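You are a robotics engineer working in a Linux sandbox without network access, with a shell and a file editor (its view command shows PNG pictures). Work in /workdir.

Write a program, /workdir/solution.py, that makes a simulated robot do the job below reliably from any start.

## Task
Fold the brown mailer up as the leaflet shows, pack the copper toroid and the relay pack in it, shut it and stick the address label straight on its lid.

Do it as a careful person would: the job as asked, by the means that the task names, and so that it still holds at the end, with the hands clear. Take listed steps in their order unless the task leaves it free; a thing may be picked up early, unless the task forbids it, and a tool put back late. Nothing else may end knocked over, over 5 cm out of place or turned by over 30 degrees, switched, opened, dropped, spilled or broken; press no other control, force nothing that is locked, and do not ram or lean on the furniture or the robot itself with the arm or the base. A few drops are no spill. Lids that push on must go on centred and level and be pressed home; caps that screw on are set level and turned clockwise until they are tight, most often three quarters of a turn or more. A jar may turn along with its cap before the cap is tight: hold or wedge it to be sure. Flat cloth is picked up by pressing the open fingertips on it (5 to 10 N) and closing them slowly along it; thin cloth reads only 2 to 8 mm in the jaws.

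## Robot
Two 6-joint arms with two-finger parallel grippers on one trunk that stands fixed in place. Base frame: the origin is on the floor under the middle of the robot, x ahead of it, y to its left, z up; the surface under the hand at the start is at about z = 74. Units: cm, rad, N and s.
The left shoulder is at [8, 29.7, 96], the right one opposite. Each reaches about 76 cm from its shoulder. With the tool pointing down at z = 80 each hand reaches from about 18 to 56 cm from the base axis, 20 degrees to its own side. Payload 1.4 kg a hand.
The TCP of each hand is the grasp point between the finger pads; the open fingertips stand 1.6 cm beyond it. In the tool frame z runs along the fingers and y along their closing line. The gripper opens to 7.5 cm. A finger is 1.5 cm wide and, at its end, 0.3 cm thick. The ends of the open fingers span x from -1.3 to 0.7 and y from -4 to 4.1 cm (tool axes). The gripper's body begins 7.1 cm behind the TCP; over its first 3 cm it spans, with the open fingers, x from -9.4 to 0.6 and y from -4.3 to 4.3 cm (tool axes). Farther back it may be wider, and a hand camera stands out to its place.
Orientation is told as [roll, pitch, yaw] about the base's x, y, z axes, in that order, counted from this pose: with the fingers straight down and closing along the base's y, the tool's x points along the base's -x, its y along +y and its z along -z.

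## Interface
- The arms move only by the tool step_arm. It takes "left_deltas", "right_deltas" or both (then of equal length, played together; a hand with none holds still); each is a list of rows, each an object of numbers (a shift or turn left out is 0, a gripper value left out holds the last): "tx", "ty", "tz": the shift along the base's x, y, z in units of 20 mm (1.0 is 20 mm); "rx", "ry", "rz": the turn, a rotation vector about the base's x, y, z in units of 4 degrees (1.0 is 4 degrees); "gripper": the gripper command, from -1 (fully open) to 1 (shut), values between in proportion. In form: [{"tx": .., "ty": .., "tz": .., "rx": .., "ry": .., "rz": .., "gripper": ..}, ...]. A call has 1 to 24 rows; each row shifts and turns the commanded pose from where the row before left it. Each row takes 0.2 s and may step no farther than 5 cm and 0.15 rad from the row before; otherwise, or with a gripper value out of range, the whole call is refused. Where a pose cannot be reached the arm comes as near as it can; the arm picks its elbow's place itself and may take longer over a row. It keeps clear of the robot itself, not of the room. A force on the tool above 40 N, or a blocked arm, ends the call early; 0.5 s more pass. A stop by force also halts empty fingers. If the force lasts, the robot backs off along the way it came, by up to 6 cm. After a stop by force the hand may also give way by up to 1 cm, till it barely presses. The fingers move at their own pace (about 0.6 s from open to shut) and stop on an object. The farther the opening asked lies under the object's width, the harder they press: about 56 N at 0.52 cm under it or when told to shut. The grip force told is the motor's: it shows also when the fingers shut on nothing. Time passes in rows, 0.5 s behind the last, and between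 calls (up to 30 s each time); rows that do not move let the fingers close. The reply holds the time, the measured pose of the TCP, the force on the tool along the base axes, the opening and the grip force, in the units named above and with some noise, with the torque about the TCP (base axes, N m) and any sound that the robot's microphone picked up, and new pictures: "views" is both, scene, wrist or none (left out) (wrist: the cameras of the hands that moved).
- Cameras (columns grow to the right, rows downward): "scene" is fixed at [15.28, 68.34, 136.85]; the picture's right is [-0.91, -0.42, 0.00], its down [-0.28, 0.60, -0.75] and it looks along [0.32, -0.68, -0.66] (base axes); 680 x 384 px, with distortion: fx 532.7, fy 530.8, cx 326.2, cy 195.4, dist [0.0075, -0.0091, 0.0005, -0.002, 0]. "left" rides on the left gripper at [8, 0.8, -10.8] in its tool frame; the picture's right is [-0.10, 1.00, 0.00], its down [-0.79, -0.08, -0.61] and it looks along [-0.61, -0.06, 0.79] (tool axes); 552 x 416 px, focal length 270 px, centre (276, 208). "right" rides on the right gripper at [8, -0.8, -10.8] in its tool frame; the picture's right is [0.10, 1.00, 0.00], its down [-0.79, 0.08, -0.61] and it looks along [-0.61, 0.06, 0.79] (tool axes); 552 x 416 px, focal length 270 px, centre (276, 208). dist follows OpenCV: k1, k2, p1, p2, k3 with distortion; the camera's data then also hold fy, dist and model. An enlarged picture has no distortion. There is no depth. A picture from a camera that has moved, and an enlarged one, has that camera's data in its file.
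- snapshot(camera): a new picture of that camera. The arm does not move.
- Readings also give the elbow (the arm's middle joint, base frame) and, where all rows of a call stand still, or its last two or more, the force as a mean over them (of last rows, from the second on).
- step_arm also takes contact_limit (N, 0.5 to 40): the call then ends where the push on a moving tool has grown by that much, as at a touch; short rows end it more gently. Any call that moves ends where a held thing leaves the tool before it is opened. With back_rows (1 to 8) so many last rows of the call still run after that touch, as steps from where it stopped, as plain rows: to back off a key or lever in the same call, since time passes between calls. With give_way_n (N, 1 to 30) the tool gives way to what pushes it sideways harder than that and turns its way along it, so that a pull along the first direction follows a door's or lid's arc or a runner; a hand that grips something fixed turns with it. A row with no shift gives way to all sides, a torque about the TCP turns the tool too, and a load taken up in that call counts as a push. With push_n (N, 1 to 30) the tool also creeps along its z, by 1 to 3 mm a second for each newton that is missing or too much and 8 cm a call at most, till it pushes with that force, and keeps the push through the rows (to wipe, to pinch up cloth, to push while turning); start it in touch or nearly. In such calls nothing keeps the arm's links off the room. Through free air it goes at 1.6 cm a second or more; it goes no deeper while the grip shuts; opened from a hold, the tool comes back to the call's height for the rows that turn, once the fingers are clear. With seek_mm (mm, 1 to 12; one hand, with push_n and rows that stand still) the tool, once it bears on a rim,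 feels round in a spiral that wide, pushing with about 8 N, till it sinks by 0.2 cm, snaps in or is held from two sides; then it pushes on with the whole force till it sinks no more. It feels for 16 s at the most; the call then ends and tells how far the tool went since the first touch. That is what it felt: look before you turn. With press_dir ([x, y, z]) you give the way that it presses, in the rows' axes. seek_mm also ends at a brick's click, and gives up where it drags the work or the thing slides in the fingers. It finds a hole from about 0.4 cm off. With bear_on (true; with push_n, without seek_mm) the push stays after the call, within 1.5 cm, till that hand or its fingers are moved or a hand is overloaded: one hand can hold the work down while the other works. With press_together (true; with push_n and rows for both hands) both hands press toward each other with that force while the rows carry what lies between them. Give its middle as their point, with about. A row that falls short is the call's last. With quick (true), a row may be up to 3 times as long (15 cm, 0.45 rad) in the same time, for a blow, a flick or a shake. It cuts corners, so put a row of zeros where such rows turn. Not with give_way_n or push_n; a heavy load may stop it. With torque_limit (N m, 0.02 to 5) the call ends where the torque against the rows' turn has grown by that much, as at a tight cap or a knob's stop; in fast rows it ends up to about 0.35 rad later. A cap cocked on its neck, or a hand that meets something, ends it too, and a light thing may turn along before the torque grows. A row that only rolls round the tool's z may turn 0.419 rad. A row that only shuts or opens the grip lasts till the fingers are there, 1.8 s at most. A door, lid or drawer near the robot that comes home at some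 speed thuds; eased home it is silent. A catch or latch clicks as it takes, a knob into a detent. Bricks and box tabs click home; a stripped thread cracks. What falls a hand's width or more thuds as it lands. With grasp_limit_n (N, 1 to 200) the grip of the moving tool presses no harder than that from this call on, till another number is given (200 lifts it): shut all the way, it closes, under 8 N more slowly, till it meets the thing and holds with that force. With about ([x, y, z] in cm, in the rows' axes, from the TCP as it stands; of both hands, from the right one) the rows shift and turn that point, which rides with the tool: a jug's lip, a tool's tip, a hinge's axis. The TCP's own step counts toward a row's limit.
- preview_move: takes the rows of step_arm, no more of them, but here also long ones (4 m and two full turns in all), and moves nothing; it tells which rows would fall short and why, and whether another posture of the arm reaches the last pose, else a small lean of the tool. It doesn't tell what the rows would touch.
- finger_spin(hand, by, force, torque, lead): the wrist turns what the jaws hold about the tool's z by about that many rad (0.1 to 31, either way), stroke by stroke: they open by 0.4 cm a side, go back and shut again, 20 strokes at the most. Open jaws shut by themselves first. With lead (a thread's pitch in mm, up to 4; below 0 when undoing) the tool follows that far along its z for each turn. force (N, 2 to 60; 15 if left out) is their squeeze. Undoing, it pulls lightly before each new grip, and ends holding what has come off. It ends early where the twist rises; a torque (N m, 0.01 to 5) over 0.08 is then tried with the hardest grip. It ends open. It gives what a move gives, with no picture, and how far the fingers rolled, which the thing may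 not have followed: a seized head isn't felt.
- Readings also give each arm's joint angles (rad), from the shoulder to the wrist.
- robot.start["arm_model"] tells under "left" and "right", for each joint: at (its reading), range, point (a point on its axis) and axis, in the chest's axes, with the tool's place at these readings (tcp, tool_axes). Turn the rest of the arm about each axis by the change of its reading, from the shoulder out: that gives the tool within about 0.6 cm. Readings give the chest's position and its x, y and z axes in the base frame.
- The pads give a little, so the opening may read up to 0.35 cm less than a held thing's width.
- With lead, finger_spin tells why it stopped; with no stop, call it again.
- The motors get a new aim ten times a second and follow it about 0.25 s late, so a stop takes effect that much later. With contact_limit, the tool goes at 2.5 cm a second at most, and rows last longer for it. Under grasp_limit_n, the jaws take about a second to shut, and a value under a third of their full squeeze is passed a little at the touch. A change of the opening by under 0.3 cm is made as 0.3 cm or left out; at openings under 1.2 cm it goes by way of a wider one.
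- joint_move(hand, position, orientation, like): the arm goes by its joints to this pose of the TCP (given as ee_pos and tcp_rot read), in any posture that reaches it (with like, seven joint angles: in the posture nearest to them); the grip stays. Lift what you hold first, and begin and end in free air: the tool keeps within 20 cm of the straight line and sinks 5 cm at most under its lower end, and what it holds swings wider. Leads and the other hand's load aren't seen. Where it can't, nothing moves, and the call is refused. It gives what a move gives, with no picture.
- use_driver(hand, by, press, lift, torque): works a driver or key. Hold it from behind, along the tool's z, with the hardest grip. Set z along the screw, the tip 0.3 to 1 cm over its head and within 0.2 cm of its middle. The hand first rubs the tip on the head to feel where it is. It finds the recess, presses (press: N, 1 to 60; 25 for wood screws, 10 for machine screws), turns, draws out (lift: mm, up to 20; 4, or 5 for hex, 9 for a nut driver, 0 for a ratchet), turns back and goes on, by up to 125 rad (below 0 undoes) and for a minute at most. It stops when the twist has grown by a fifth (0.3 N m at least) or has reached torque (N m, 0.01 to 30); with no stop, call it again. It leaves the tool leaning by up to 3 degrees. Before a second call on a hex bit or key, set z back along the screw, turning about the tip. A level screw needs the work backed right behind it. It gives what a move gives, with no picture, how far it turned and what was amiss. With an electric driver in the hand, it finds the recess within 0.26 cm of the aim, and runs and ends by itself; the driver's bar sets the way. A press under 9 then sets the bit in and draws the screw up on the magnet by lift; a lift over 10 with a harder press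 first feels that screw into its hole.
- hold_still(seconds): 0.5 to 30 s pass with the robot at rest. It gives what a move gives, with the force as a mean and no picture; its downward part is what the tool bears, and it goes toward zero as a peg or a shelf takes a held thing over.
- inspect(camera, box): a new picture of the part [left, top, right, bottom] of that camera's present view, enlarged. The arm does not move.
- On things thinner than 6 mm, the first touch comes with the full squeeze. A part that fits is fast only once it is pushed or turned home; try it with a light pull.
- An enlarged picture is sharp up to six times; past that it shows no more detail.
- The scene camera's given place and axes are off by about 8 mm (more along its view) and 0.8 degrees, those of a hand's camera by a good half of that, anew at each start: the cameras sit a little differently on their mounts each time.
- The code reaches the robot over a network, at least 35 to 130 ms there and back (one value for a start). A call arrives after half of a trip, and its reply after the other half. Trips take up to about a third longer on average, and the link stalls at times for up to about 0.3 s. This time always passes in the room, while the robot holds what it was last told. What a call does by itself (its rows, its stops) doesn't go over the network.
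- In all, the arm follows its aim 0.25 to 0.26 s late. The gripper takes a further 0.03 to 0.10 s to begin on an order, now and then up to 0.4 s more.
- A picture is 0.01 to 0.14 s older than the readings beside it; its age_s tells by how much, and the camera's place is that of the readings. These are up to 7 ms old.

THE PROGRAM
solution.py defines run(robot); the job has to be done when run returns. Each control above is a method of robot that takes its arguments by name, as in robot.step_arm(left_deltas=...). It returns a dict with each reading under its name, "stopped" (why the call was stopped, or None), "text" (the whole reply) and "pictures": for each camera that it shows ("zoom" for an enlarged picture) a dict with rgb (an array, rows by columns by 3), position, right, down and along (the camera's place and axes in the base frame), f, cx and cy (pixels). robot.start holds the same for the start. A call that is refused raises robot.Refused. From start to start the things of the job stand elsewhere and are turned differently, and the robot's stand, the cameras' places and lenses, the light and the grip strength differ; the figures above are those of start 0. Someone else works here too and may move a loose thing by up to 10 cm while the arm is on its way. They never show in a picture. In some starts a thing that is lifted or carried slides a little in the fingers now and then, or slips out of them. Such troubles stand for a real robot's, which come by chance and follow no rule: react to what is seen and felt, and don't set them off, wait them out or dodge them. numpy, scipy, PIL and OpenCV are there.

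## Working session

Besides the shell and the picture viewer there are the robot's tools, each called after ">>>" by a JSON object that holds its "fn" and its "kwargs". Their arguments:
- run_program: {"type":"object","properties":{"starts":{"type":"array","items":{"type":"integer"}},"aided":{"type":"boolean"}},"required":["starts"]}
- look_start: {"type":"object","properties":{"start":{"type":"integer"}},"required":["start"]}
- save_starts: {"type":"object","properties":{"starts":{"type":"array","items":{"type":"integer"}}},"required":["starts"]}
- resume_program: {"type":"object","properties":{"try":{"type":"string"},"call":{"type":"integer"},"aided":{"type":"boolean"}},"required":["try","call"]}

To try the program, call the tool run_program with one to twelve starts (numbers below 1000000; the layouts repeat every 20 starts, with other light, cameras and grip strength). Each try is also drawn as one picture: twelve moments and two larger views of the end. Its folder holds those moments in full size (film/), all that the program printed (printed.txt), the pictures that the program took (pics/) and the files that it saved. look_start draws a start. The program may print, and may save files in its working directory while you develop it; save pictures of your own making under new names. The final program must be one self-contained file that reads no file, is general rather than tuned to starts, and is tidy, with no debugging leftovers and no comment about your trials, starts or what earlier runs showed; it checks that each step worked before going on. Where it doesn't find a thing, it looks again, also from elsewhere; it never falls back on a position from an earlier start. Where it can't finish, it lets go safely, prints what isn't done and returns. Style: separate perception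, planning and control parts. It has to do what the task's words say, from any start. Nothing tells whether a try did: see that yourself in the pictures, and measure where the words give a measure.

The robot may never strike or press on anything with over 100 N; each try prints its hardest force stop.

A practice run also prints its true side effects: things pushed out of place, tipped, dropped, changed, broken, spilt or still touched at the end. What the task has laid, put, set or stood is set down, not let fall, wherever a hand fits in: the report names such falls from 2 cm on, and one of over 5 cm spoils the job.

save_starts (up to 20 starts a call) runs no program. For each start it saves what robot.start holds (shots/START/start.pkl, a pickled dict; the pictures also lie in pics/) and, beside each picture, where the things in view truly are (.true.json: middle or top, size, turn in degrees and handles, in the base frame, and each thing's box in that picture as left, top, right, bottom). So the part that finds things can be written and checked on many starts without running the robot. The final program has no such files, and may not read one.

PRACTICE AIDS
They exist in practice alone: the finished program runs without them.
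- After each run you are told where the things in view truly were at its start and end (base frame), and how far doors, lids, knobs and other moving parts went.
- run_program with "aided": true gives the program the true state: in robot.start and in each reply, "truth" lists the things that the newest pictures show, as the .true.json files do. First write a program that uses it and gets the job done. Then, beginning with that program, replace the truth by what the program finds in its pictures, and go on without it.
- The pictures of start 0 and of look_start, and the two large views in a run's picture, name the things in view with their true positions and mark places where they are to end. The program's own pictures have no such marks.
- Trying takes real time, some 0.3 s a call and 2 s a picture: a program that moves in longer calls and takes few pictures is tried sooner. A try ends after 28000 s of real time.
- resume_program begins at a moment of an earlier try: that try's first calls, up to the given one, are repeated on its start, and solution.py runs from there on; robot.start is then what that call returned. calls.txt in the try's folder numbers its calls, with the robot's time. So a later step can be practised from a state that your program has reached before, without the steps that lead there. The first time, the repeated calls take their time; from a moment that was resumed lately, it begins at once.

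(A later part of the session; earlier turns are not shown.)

```bash
cd /workdir && wc -l src/*.py exp/dev.py exp/skills.py
```

```text
  164 src/00_head.py
   81 src/10_mailer.py
  272 src/20_belief.py
  134 src/30_reach.py
   75 src/32_routes.py
  169 src/35_strokes.py
  182 src/40_control.py
  157 src/50_folding.py
   73 exp/dev.py
   32 exp/skills.py
 1339 total
```

```bash
cd /workdir && cat src/00_head.py src/10_mailer.py
```

```text
"""Folds a roll-end mailer, packs it, shuts it and labels it. Units: cm, rad, N, s."""
import math

import cv2
import numpy as np
from scipy.optimize import least_squares
from scipy.spatial import cKDTree
from scipy.spatial.transform import Rotation

# ---------------------------------------------------------------- geometry

X, Y, Z = np.eye(3)
TOOL_DOWN = np.diag([-1.0, 1.0, -1.0])
TABLE_Z = 74.0
TIP = 1.6  # the fingertips stand this far beyond the TCP
HANDS = ("left", "right")
OTHER = {"left": "right", "right": "left"}
rad, deg = np.radians, np.degrees


class Trouble(Exception):
    """A step did not work out."""


def vec(*values):
    return np.array(values, float)


def unit(v):
    v = np.asarray(v, float)
    return v / np.linalg.norm(v)


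def rot(rotvec):
    """Rotation matrix of a rotation vector."""
    return cv2.Rodrigues(np.asarray(rotvec, float))[0]


def rotvec(matrix):
    return Rotation.from_matrix(matrix).as_rotvec()


def pose(position=(0, 0, 0), rotation=np.eye(3)):
    """Homogeneous transform."""
    t = np.eye(4)
    t[:3, :3] = rotation
    t[:3, 3] = position
    return t


def inv(t):
    return pose(-t[:3, :3].T @ t[:3, 3], t[:3, :3].T)


def apply(t, points):
    return np.asarray(points, float) @ t[:3, :3].T + t[:3, 3]


def turn_about(point, turn):
    """Transform that turns by a rotation vector about a point."""
    r = rot(turn)
    return pose(point - r @ point, r)


def blend(a, b, share):
    """The pose that lies a share of the way from a to b."""
    turn = rotvec(b[:3, :3] @ a[:3, :3].T)
    return pose(a[:3, 3] + share * (b[:3, 3] - a[:3, 3]), rot(share * turn) @ a[:3, :3])


def gap(a, b):
    """Distance and angle between two poses."""
    return np.linalg.norm(a[:3, 3] - b[:3, 3]), np.linalg.norm(rotvec(a[:3, :3] @ b[:3, :3].T))


def wrap(angle):
    return (angle + math.pi) % (2 * math.pi) - math.pi


def inside_polygon(polygon, points):
    a, b = polygon[:, :2], np.roll(polygon[:, :2], -1, 0)
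    x, y = points[:, :1], points[:, 1:2]
    crossing = (b[:, 0] - a[:, 0]) * (y - a[:, 1]) / (b[:, 1] - a[:, 1] + 1e-12) + a[:, 0]
    return np.sum(((a[:, 1] > y) != (b[:, 1] > y)) & (x < crossing), 1) % 2 == 1


def aimed(up, camera):
    """Tool axes with the wrist toward `up` from the fingertips and the camera's side toward `camera`."""
    along = -unit(up)
    side = unit(camera - along * (camera @ along))
    return np.c_[side, np.cross(along, side), along]


def placed(axes, point, own):
    """The tool pose with these axes that puts a point of the tool frame on a given point."""
    return pose(point - axes @ np.asarray(own, float), axes)


def heading(angle):
    return vec(math.cos(angle), math.sin(angle), 0)


def read_pose(reply, hand):
    angles = Rotation.from_euler("xyz", reply[hand + "_tcp_rot"])
    return pose(reply[hand + "_ee_pos"], angles.as_matrix() @ TOOL_DOWN)


class Kinematics:
    """Forward and inverse kinematics of one arm, in the base frame."""

    JOINTS = [0, 1, 3, 4, 5, 6]
    STIFFNESS = vec(80, 80, 80, 10, 10, 10) * 100  # N cm / rad
    FLEX = 0.14  # share of a joint's give that its reading does not show
    LONGEST_LEAD = 9.5  # with its command farther off, an arm counts as blocked

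    def __init__(self, start, hand):
        model = start["arm_model"][hand]
        chest = pose(start["chest position"], np.array(start["chest axes"]).T)
        pick = lambda key: np.array(model[key], float)[self.JOINTS]
        self.hand = hand
        self.rest = pick("at")
        self.limits = pick("range")
        self.points = apply(chest, pick("point"))
        self.axes = np.array([unit(chest[:3, :3] @ a) for a in pick("axis")])
        tool = Rotation.from_matrix(np.array(model["tool_axes"]).T).as_matrix()
        self.tool = chest @ pose(model["tcp"], tool)

    def angles(self, reply):
        return np.array(reply[self.hand + "_joint angles"])[self.JOINTS]

    def chain(self, q):
        """Tool pose, and a point and the axis of each joint."""
        t, points, axes = np.eye(4), [], []
        for point, axis, turn in zip(self.points, self.axes, q - self.rest):
            points.append(apply(t, point))
            axes.append(t[:3, :3] @ axis)
            t = t @ turn_about(point, axis * turn)
        return t @ self.tool, np.array(points), np.array(axes)

    def jacobian(self, q):
        tool, points, axes = self.chain(q)
        return tool, np.vstack([np.cross(axes, tool[:3, 3] - points).T, axes.T])

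    def solve(self, target, seed, steps=30):
        """Joint angles nearest to the target within the limits, and the miss in cm."""
        q = np.array(seed, float)
        weight = vec(1, 1, 1, 15, 15, 15)
        for _ in range(steps):
            tool, jac = self.jacobian(q)
            miss = weight * np.r_[target[:3, 3] - tool[:3, 3], rotvec(target[:3, :3] @ tool[:3, :3].T)]
            if np.linalg.norm(miss) < 0.01:
                break
            jac = jac * weight[:, None]
            step = np.linalg.solve(jac.T @ jac + 0.5 * np.eye(6), jac.T @ miss)
            step *= min(1.0, 0.5 / np.abs(step).max())
            q = np.clip(q + step, *self.limits.T)
        return q, np.linalg.norm(miss)

    def lead(self, q, force, at=(0, 0, TIP)):
        """How far the soft joints' commands must lie beyond q for the fingertips to push with a force."""
        tool, points, axes = self.chain(q)
        levers = np.cross(axes, apply(tool, at) - points)
        lead = levers @ force / self.STIFFNESS * (1 + self.FLEX)
        return lead * min(1.0, self.LONGEST_LEAD / (np.linalg.norm(lead @ levers) + 1e-9))
# ---------------------------------------------------------------- the mailer's shape
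# Its frame: origin under the middle of the base, x to the right, y to the back, z up.

CARD = 0.15
HALF_LENGTH, HALF_WIDTH, HEIGHT = 8.83, 4.55, 5.62
SIDES = {"left": -1, "right": 1}


def _mirrored(half):
    return half + [(-u, v) for u, v in reversed(half)]


def _panels():
    """name: (parent, point on the hinge, hinge axis, outline when flat)."""
    notch = [(1.1 * math.cos(a), -10.2 + 1.1 * math.sin(a)) for a in rad([0, 25, 50, 77])]
    tuck = [(5.07 + 2.2 * math.cos(a), 21.82 + 2.2 * math.sin(a)) for a in rad([0, 22.5, 45, 67.5, 90])]
    panels = {
        "base": (None, (0, 0), X, _mirrored([(8.83, -4.55), (8.83, 4.55)])),
        "front": ("base", (0, -4.55), -X, _mirrored(notch[::-1] + [(8.6, -10.2), (8.6, -4.55)])),
        "back": ("base", (0, 4.55), X, _mirrored([(8.6, 4.55), (8.6, 10.17)])),
        "lid": ("back", (0, 10.17), X, _mirrored([(7.8, 10.17), (7.8, 18.98)])),
        "tuck": ("lid", (0, 18.88), X, _mirrored([(7.27, 18.88)] + tuck)),
    }
    ear = [(8.5, 4.9), (12.25, 4.9), (12.66, 5.3), (12.66, 8.39), (10.2, 9.85), (8.5, 9.97)]
    wing = [(7.7, 10.45), (8.6, 10.6), (9.6, 11.08), (10.64, 11.92), (11.6, 13.0), (12.44, 14.2), (12.44, 16.62),
            (7.7, 18.42)]
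    for side, s in SIDES.items():
        def add(name, parent, outline, hinge):
            points = [(s * u, v) for u, v in outline]
            panels[side + " " + name] = (parent, (s * hinge, 0), -s * Y, points[::s])
        add("outer", "base", [(8.83, -4.72), (14.52, -4.72), (14.52, 4.72), (8.83, 4.72)], 8.83)
        add("top", side + " outer", [(14.44, -4.3), (15.11, -4.3), (15.11, 4.3), (14.44, 4.3)], 14.44)
        add("inner", side + " top", [(15.11, -4.28), (20.58, -4.02), (20.58, 4.02), (15.11, 4.28)], 15.11)
        add("back ear", "back", ear, 8.5)
        add("front ear", "front", [(u, -v) for u, v in reversed(ear)], 8.5)
        add("wing", "lid", wing, 7.7)
    return {name: (parent, vec(*hinge, CARD / 2), axis, np.array([(u, v, CARD / 2) for u, v in outline]))
            for name, (parent, hinge, axis, outline) in panels.items()}


PANELS = _panels()
PANEL_NAMES = list(PANELS)
HINGES = PANEL_NAMES[1:]


def panel_poses(angles):
    """For each panel, the transform from the flat blank to its place at these hinge angles."""
    poses = {"base": np.eye(4)}
    for name in HINGES:
        parent, point, axis, _ = PANELS[name]
        angle = angles.get(name, 0.0)
        poses[name] = poses[parent] @ turn_about(point, axis * angle) if angle else poses[parent]
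    return poses


def family(name):
    """A panel and all that hang on it."""
    return [name] + [member for child in HINGES if PANELS[child][0] == name for member in family(child)]


def _scatter(outline, spacing=0.8):
    edge = [a + (b - a) * share for a, b in zip(outline, np.roll(outline, -1, 0))
            for share in np.arange(0, 1, spacing / np.linalg.norm(b - a))]
    low, high = outline.min(0), outline.max(0)
    grid = np.array([(u, v, low[2]) for u in np.arange(low[0], high[0], spacing) for v in np.arange(low[1], high[1], spacing)])
    return np.vstack([edge, grid[inside_polygon(outline, grid)]])


PANEL_POINTS = {name: _scatter(panel[3]) for name, panel in PANELS.items()}


def mailer_points(angles, names=PANEL_NAMES):
    """Points all over the named panels at these hinge angles."""
    poses = panel_poses(angles)
    return np.vstack([apply(poses[name], PANEL_POINTS[name]) for name in names])


def lies_flat(spot, angles):
    """Whether this spot of the blank still lies on the table."""
    poses, point = panel_poses(angles), vec(*spot, CARD / 2)[None]
    return any(inside_polygon(PANELS[name][3], point)[0] and apply(poses[name], point)[0, 2] < 0.6 for name in PANELS)
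```

```bash
cd /workdir && cat src/30_reach.py src/32_routes.py src/35_strokes.py
```

```text
# ---------------------------------------------------------------- planning: what the arms can reach

WRIST = vec(-4.4, 0, -16.62)  # where the last two joints' axes meet, in the tool frame


def _between(a, b, count):
    return [np.asarray(a) + (np.asarray(b) - np.asarray(a)) * share for share in np.linspace(0, 1, count)]


def finger_section(back):
    """A finger's extent along the tool's x, and its thickness, so far behind its tip."""
    return -0.55 - 0.87 * back, 0.6, np.interp(back, [0, 2.6, 7], [0.28, 0.65, 2.1])


def _finger_balls():
    balls = []
    for back in (0.3, 1.1, 2.1, 3.3, 4.7, 6.2, 7.7):
        low, high, thickness = finger_section(back)
        radius = max(thickness / 2, 0.3)
        balls += [(x, thickness / 2, TIP - back, radius)
                  for x in np.linspace(low + radius, high - radius, 2 + int((high - low) / 2.2))]
    return np.vstack([np.array(balls) * [1, side, 1, 1] for side in (-1, 1)])


# Balls that cover a hand with shut fingers (x, y, z in the tool frame, and radius); the fingers' come first.
FINGER_BALLS = len(_finger_balls())
HAND_BALLS = np.vstack(
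    [_finger_balls()] + [(x, y, -8.2, 1.0) for x in (-8.6, -5.9, -3.2, -0.4) for y in (-3.5, -1.2, 1.2, 3.5)]
    + [(-4.4, 0, -12.5, 3.3), (*WRIST, 4.0)] + _between((1.5, 0, -11.7, 0.9), (8.7, 0, -11.7, 1.7), 4))
JAW_SIDES = np.sign(HAND_BALLS[:, 1]) * (np.arange(len(HAND_BALLS)) < FINGER_BALLS)


class Postures:
    """Closed-form joint angles of one arm for an array of tool poses, and balls that cover the arm."""

    UPPER, FORE, FORE_SKEW, LINK = 26.4, 25.22, rad(13.76), 7.39

    def __init__(self, kinematics, tools, widths=0.0):
        side = -SIDES[kinematics.hand]
        column, shoulder_z = kinematics.points[0], kinematics.points[1, 2]
        axes, origin = tools[..., :3, :3], tools[..., :3, 3]
        wrist = origin + axes @ WRIST
        away = (wrist - column) * [1, 1, 0]
        distance = np.linalg.norm(away, axis=-1)
        out = away / distance[..., None]
        across = np.cross(Z, out)
        dot = lambda a, b: np.sum(a * b, -1)
        in_plane = lambda angle: out * np.sin(angle)[..., None] + Z * np.cos(angle)[..., None]
        along = axes[..., 2]
        dip = (np.arctan2(dot(along, out), along[..., 2]) + rad(80)) % rad(360) - rad(80)
        link, knuckle = in_plane(dip), in_plane(dip + rad(90))
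        r, z = distance - self.LINK * np.sin(dip) - 2.0, wrist[..., 2] - self.LINK * np.cos(dip) - shoulder_z
        bend = np.arccos(np.clip((r ** 2 + z ** 2 - self.UPPER ** 2 - self.FORE ** 2) / (2 * self.UPPER * self.FORE), -1, 1))
        lift = np.arctan2(r, z) - np.arctan2(self.FORE * np.sin(bend), self.UPPER + self.FORE * np.cos(bend))
        elbow = bend + self.FORE_SKEW
        spin = np.arctan2(-side * dot(axes[..., 0], np.cross(along, knuckle)), dot(axes[..., 0], knuckle))
        self.q = np.stack([-side * np.arctan2(out[..., 1], out[..., 0]), lift, elbow, dip - lift - elbow,
                           np.arccos(np.clip(-side * dot(along, across), -1, 1)), spin], -1)
        low, high = kinematics.limits.T
        self.margin = np.minimum(np.minimum(self.q - low, high - self.q).min(-1), bend - rad(33))

        fourth, fore = wrist - self.LINK * link, in_plane(lift + bend)
        arm = (_between(fourth - 24 * fore, fourth - 5 * fore, 6) + [fourth - 1.1 * across, fourth + 1.1 * across]
               + _between(fourth + 2 * link - 5.2 * knuckle, wrist - 6.2 * knuckle, 3))
        own = HAND_BALLS[:, :3] + (np.asarray(widths)[..., None] / 2 * JAW_SIDES)[..., None] * Y
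        hand = origin[..., None, :] + own @ np.swapaxes(axes, -1, -2)
        self.centres = np.concatenate([hand, np.stack(arm, -2)], -2)
        self.radii = np.r_[HAND_BALLS[:, 3], [3.0] * 6, [4.3] * 2, [3.7] * 3]


def clearance(a, b, radii):
    """Least distance between two sets of balls; leading axes broadcast."""
    apart = np.linalg.norm(a[..., :, None, :] - b[..., None, :, :], axis=-1)
    return (apart - radii[:, None] - radii[None, :]).min((-1, -2))


TIP_CORNERS = np.array([(x, y, TIP) for x in (-0.55, 0.6) for y in (-0.28, 0.28)])
ARM_GAP = 1.5


def tip_corner(axes, direction):
    """The corner of the shut fingertips that lies farthest along a direction."""
    return TIP_CORNERS[np.argmax(TIP_CORNERS @ axes.T @ direction)]


class Block:
    """An obstacle: a box with a pose and half sizes."""

    def __init__(self, place, half):
        self.place, self.half = place, np.asarray(half, float)

    def distance(self, points):
        beyond = np.abs(apply(inv(self.place), points)) - self.half
        return np.linalg.norm(np.maximum(beyond, 0), axis=-1) + np.minimum(beyond.max(-1), 0)


class Room:
    """What the arms have to keep clear of."""

    BEAM = Block(pose((0, 0, 81)), (16.6, 43, 5.3))

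    def __init__(self, kinematics):
        self.kinematics, self.things = kinematics, {}

    def postures(self, hand, tools, widths=0.0):
        return Postures(self.kinematics[hand], np.asarray(tools), widths)

    def commanded(self, hand, steps):
        """The postures that the motors are sent to for these steps, which lie beyond the true ones in a push."""
        arm = self.kinematics[hand]
        angles = self.postures(hand, [step.target for step in steps]).q
        return self.postures(hand, [step.target if step.force is None else arm.chain(q + arm.lead(q, step.force, step.at))[0]
                                    for step, q in zip(steps, angles)], [step.width or 0 for step in steps])

    def body_leeway(self, hand, postures):
        """For each posture, how far (cm) it stays from the robot's body and from the joints' limits."""
        centres, radii, own = postures.centres, postures.radii, slice(len(HAND_BALLS))
        column = np.linalg.norm((centres[..., own, :] - self.kinematics[hand].points[0])[..., :2], axis=-1)
        return np.minimum.reduce([(self.BEAM.distance(centres) - radii).min(-1), (column - radii[own] - 8).min(-1),
                                  deg(postures.margin) / 5])

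    def leeway(self, hand, postures, card=None):
        """The same, with the table, the things on it and these points of card counted in."""
        centres, radii, body = postures.centres, postures.radii, slice(FINGER_BALLS, None)
        gaps = [self.body_leeway(hand, postures), (centres[..., body, 2] - radii[body] - TABLE_Z).min(-1)]
        gaps += [(block.distance(centres) - radii).min(-1) for block in self.things.values()]
        if card is not None and len(card):
            gaps.append((cKDTree(card).query(centres, distance_upper_bound=9)[0] - radii).min(-1))
        return np.minimum.reduce(gaps)

    def allows(self, hand, stroke, card):
        """Whether a hand can go through these steps."""
        postures = self.postures(hand, [step.target for step in stroke], [step.width or 0 for step in stroke])
        return self.leeway(hand, postures, card).min() > 0.4 and self.body_leeway(hand, self.commanded(hand, stroke)).min() > 0.4
def rest_pose(hand, height=94.0):
    """A place for a hand that has nothing to do."""
    side = -SIDES[hand]
    return pose((36, 30 * side, height), aimed(Z - 0.2 * X, -X + 0.3 * side * Y))


def sweep(room, start, end, stride, turn):
    """Tool poses of both hands on the way between two sets of joint angles, in steps of a given size."""
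    poses = lambda share: {hand: room.kinematics[hand].chain(start[hand] + share * (end[hand] - start[hand]))[0]
                           for hand in HANDS}
    coarse = [poses(share) for share in np.linspace(0, 1, 5)]
    steps = np.array([gap(a[hand], b[hand]) for a, b in zip(coarse, coarse[1:]) for hand in HANDS]) / [stride, turn]
    count = max(1, math.ceil(4 * steps.max()))
    return [poses((i + 1) / count) for i in range(count)]


def lifted(room, hand, tool, height):
    """Joint angles with the fingertips at least so high, as nearly over the given pose as the arm can."""
    rise = max(0.0, height - apply(tool, [0, 0, TIP])[2])
    inward = unit((room.kinematics[hand].points[0] - tool[:3, 3]) * [1, 1, 0])
    tilts = [turn_about(tool[:3, 3], np.cross(Z, inward) * rad(tilt)) @ tool for tilt in (0, 10, 20, 30, 40)]
    postures = room.postures(hand, [raised(option, rise) for option in tilts])
    return postures.q[np.argmax(postures.margin > rad(4))]


def plan_route(room, now, targets, widths, card):
    """Joint angles for both hands from their present poses to the targets, clear of everything."""
    goals = {**now, **targets}
    start, end = ({hand: room.postures(hand, tools[hand]).q for hand in HANDS} for tools in (now, goals))
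    rests = {hand: room.postures(hand, rest_pose(hand)).q for hand in HANDS}
    top = max([card[:, 2].max()] + [TABLE_Z + 2]) + 2.5

    def candidates():
        yield [start, end]
        for height in (top, top + 4, top + 9):
            up, over = ({hand: lifted(room, hand, tools[hand], height) if hand in targets else start[hand]
                         for hand in HANDS} for tools in (now, goals))
            yield [start, up, end]
            yield [start, over, end]
            yield [start, up, over, end]
            for hand in targets if len(targets) == 2 else ():
                yield [start, up, {**up, hand: over[hand]}, over, end]
            yield [start, up, {**up, **{hand: rests[hand] for hand in targets}}, over, end]

    def leeways(tools):
        postures = {hand: room.postures(hand, [stage[hand] for stage in tools], widths[hand]) for hand in HANDS}
        apart = clearance(postures["left"].centres, postures["right"].centres, postures["left"].radii)
        return np.array([room.leeway(hand, postures[hand], card) for hand in targets] + [apart - 0.5])

    needed = np.minimum(leeways([now, goals]).min(1) - 0.15, 1.5)
    best = (-np.inf, None)
    for route in candidates():
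        tools = [stage for a, b in zip(route, route[1:]) for stage in sweep(room, a, b, 2.0, 0.15)]
        spare = (leeways(tools).min(1) - needed).min()
        if spare >= 0:
            return route
        best = max(best, (spare, route), key=lambda pair: pair[0])
    if best[0] < -1.0:
        raise Trouble("no clear way for the hands")
    return best[1]


def choose_hold(room, hand, frame, holds, force, stroke, card):
    """The first of these pressing poses that leaves room for the other hand's stroke, or None."""
    tools = frame @ holds
    postures = room.postures(hand, np.stack([tools, raised(tools, 2)], 1))
    fit = room.leeway(hand, postures, card).min(1) > 0.8
    worker = room.commanded(OTHER[hand], [step.within(frame) for step in stroke])
    for index in np.flatnonzero(fit):
        if clearance(postures.centres[index, :, None], worker.centres, worker.radii).min() > ARM_GAP:
            pushing = room.commanded(hand, [Step(holds[index], force=f).within(frame) for f in (force, force * Z)])
            if (room.body_leeway(hand, pushing).min() > 0.4
                    and clearance(pushing.centres[:, None], worker.centres, worker.radii).min() > ARM_GAP):
                return holds[index]
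    return None
# ---------------------------------------------------------------- planning: strokes, in the mailer's frame

OPEN = 7.5
CREASE_MOMENT = 0.7  # N cm, for each cm of crease
PRESS = 20.0  # N: with which a hand holds the blank down
FACE_SLOPE = rad(8)  # of the fingers' outer faces


class Step:
    """One row's aim for one hand: the tool's pose, the opening, and a force to push with at a point of the tool."""

    def __init__(self, target, width=None, force=None, at=(0, 0, TIP)):
        self.target, self.width, self.force, self.at = target, width, force, at

    def within(self, frame):
        return Step(frame @ self.target, self.width, None if self.force is None else frame[:3, :3] @ self.force, self.at)


def raised(tool, height):
    return pose(height * Z) @ tool


class Edge:
    """A spot on the outer edge of a panel that lies on the table, and the arc on which it rises."""

    def __init__(self, name, spot):
        _, point, self.axis, _ = PANELS[name]
        self.name, self.out = name, np.cross(Z, self.axis)
        self.moment = CREASE_MOMENT * np.ptp(PANELS[name][3] @ self.axis)
        self.length = (vec(*spot, 0) - point) @ self.out
        self.hinge = vec(*spot, CARD / 2) - self.length * self.out

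    def direction(self, angle):
        return self.out * math.cos(angle) + Z * math.sin(angle)


class Pinch:
    """Raises a flat panel with one hand: one open finger stands on its parent, the other is shut on its edge,
    and the hand rolls over the standing finger."""

    PRESS = 23.0

    def __init__(self, edge, hand, side, slant, roll):
        self.edge, self.hand, self.roll = edge, hand, rad(roll)
        upright = aimed(Z + side * math.tan(rad(slant)), side)
        outer, self.middle = np.sign(upright[:, 1] @ edge.out) * Y, vec(0.45 * np.sign(slant), 0, TIP)
        self.catching, self.standing = self.middle + 3.73 * outer, self.middle - 3.8 * outer
        self.axes = rot(-edge.axis * (CARD + 0.03) / OPEN) @ upright
        self.stroke = [Step(raised(self.start(0), 2.5))] + self.rolling(self.start(0), np.linspace(0, self.roll, 3), self.PRESS)

    def start(self, angle, tilt=0.0):
        """The tool's pose with both fingertips down, for a panel that stands at this angle."""
        spot = self.edge.hinge * [1, 1, 0] + self.edge.out * (self.edge.length * math.cos(angle) + 0.3)
        level = placed(self.axes, spot, self.catching)
        return turn_about(apply(level, self.middle), self.edge.axis * tilt) @ level

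    def rolling(self, start, rolls, press):
        return [Step(turn_about(apply(start, self.standing), self.edge.axis * roll) @ start, 0, -Z * press, self.standing)
                for roll in rolls]

    def fits(self, room, frame, card):
        return room.allows(self.hand, [step.within(frame) for step in self.stroke], card)


def press_poses(hand, points, frame):
    """Ways for one hand's shut fingertips to stand on one of these points, the more upright ones first."""
    side = frame[:3, :3].T @ Y * -SIDES[hand]
    near = frame[:3, :3].T @ -X
    leans = [(15, 15), (25, 0), (25, 25), (5, 30), (25, -15), (38, 0), (35, 25), (15, 40), (38, -20), (48, 0)]
    axes = [aimed(Z + side * math.tan(rad(out)) + near * math.tan(rad(back)),
                  near * math.cos(rad(turn)) + side * math.sin(rad(turn))) for out, back in leans for turn in (45, 0, 90)]
    return np.array([placed(a, vec(*point, CARD), tip_corner(a, -Z)) for point in points for a in axes])


class Fold:
    """Folds a raised panel right over with the flat of the shut fingers while the other hand holds the blank."""

    DEPTH = 1.4

    def __init__(self, edge, hand, side, slant, lean, anchors):
        """The fingers slant to one side, and lean outward, by so many degrees."""
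        self.edge, self.hand, self.anchors, self.hold = edge, hand, anchors, None
        self.axes = aimed(Z + edge.out * math.tan(rad(lean)) + side * math.tan(rad(slant)), side)
        self.face = rad(90 - lean) + FACE_SLOPE
        self.corner = tip_corner(self.axes, -edge.out - Z)
        self.stroke = [Step(self.tool(a, self.DEPTH, beyond)) for a, beyond in zip(rad([25, 65, 110, 178]), (1, 0, 0, 0))]

    def tool(self, angle, depth=0.0, beyond=0.0):
        """The tool's pose with the panel's edge lying on the finger, `depth` above its tip."""
        edge = self.edge
        tip = (edge.hinge + edge.length * edge.direction(angle) - depth * edge.direction(max(angle, self.face))
               - CARD / 2 * edge.direction(angle + math.pi / 2))
        return placed(self.axes, tip + beyond * edge.out, self.corner)

    def fits(self, room, frame, card):
        """Whether both hands have room with the mailer in this frame; chooses the holding hand's pose."""
        if not room.allows(self.hand, [step.within(frame) for step in self.stroke], card):
            return False
        holder, name = OTHER[self.hand], self.edge.name
        swept = [apply(frame, mailer_points({name: angle}, family(name))) for angle in rad([45, 70, 90, 110, 135, 160])]
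        self.hold = choose_hold(room, holder, frame, press_poses(holder, self.anchors, frame), -Z * PRESS, self.stroke,
                                np.vstack([card] + swept))
        return self.hold is not None


class Drag:
    """Slides the blank with both hands' shut fingertips pressed on it."""

    PRESS = 9.0

    def __init__(self, spots, start, goal):
        self.spots, self.start, self.goal, self.holds = spots, start, goal, {}

    def tool(self, hand, hold, share):
        """A hand's pose in the base frame, some share of the way."""
        spot = vec(*self.spots[hand], CARD)
        return pose(apply(blend(self.start, self.goal, share), spot) - apply(self.start, spot)) @ hold

    def fits(self, room, card):
        """Whether both hands have room all the way, with these points of the mailer standing; chooses their poses."""
        shares, centres = (0, 0.5, 1), {}
        for hand in HANDS:
            holds = self.start @ press_poses(hand, [self.spots[hand]], self.start)
            fit = np.all([room.leeway(hand, room.postures(hand, self.tool(hand, holds, share)),
                                      apply(blend(self.start, self.goal, share), card)) > 0.8 for share in shares], 0)
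            for hold in holds[fit]:
                pushing = room.commanded(hand, [Step(self.tool(hand, hold, share), force=-Z * self.PRESS) for share in shares])
                if room.body_leeway(hand, pushing).min() > 1.5:
                    self.holds[hand], centres[hand] = hold, pushing.centres
                    break
            else:
                return False
        return clearance(centres["left"], centres["right"], pushing.radii).min() > ARM_GAP + 1


def drags(start, goal, angles):
    """The ways to slide the blank from one place to another."""
    pairs = [((-u, v), (u, v)) for u, v in ((11, 0), (11, 3), (7, 8), (10.5, 7), (6, 14), (10, 14.5), (17, 0))]
    pairs += [((0, a), (0, b)) for a, b in ((-3, 14), (-8, 8))]
    return [Drag(dict(zip(hands, pair)), start, goal) for pair in pairs if all(lies_flat(spot, angles) for spot in pair)
            for hands in (HANDS, HANDS[::-1])]


def pinches(name):
    """The ways to raise a flat panel, the preferred ones first."""
    if name in ("tuck", "front"):
        return [Pinch(Edge(name, (3.5 * s, 24.02 if name == "tuck" else -10.2)), hand, s * X, slant, roll)
                for roll in (33, 26) for slant in (0, 8, 15) for hand, s in SIDES.items()]
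    s = SIDES[name.split()[0]]
    edge = Edge(name, (12.44 * s, 15.3) if name.endswith("wing") else (20.58 * s, -2.4))
    return [Pinch(edge, hand, -Y, slant, roll) for roll in (33, 26) for slant in (0, 8, 15) for hand in HANDS]


def folds(name):
    """The ways to fold a raised panel over, the preferred ones first."""
    if name == "tuck":
        return [Fold(Edge(name, (3.2 * s, 24.02)), hand, s * X, slant, lean, [(-4 * s, 12.8), (-5.5 * s, 12.8)])
                for lean in (0, -8, -18) for slant in (12, 22, 30) for hand, s in SIDES.items()]
    if name == "front":
        return [Fold(Edge(name, (5.5 * s, -10.2)), hand, s * X, slant, lean, [(-2 * s, 2.6), (-4 * s, 2.6)])
                for lean in (0, -10) for slant in (12, 22, 30) for hand, s in SIDES.items()]
    hand = name.split()[0]
    s = SIDES[hand]
    return [Fold(Edge(name, (12.44 * s, 15.2)), hand, -Y, slant, 5, [(-2 * s, 12), (-5 * s, 11.5)]) for slant in (12, 22, 32)]


def touch_down(tool, press, at=(0, 0, TIP)):
    """Steps that bring the fingertips down on a spot and press."""
    return [Step(raised(tool, z)) for z in (0.5, 0.15)] + [Step(tool, force=-Z * press * k, at=at) for k in (0.3, 0.65, 1, 1)]
```

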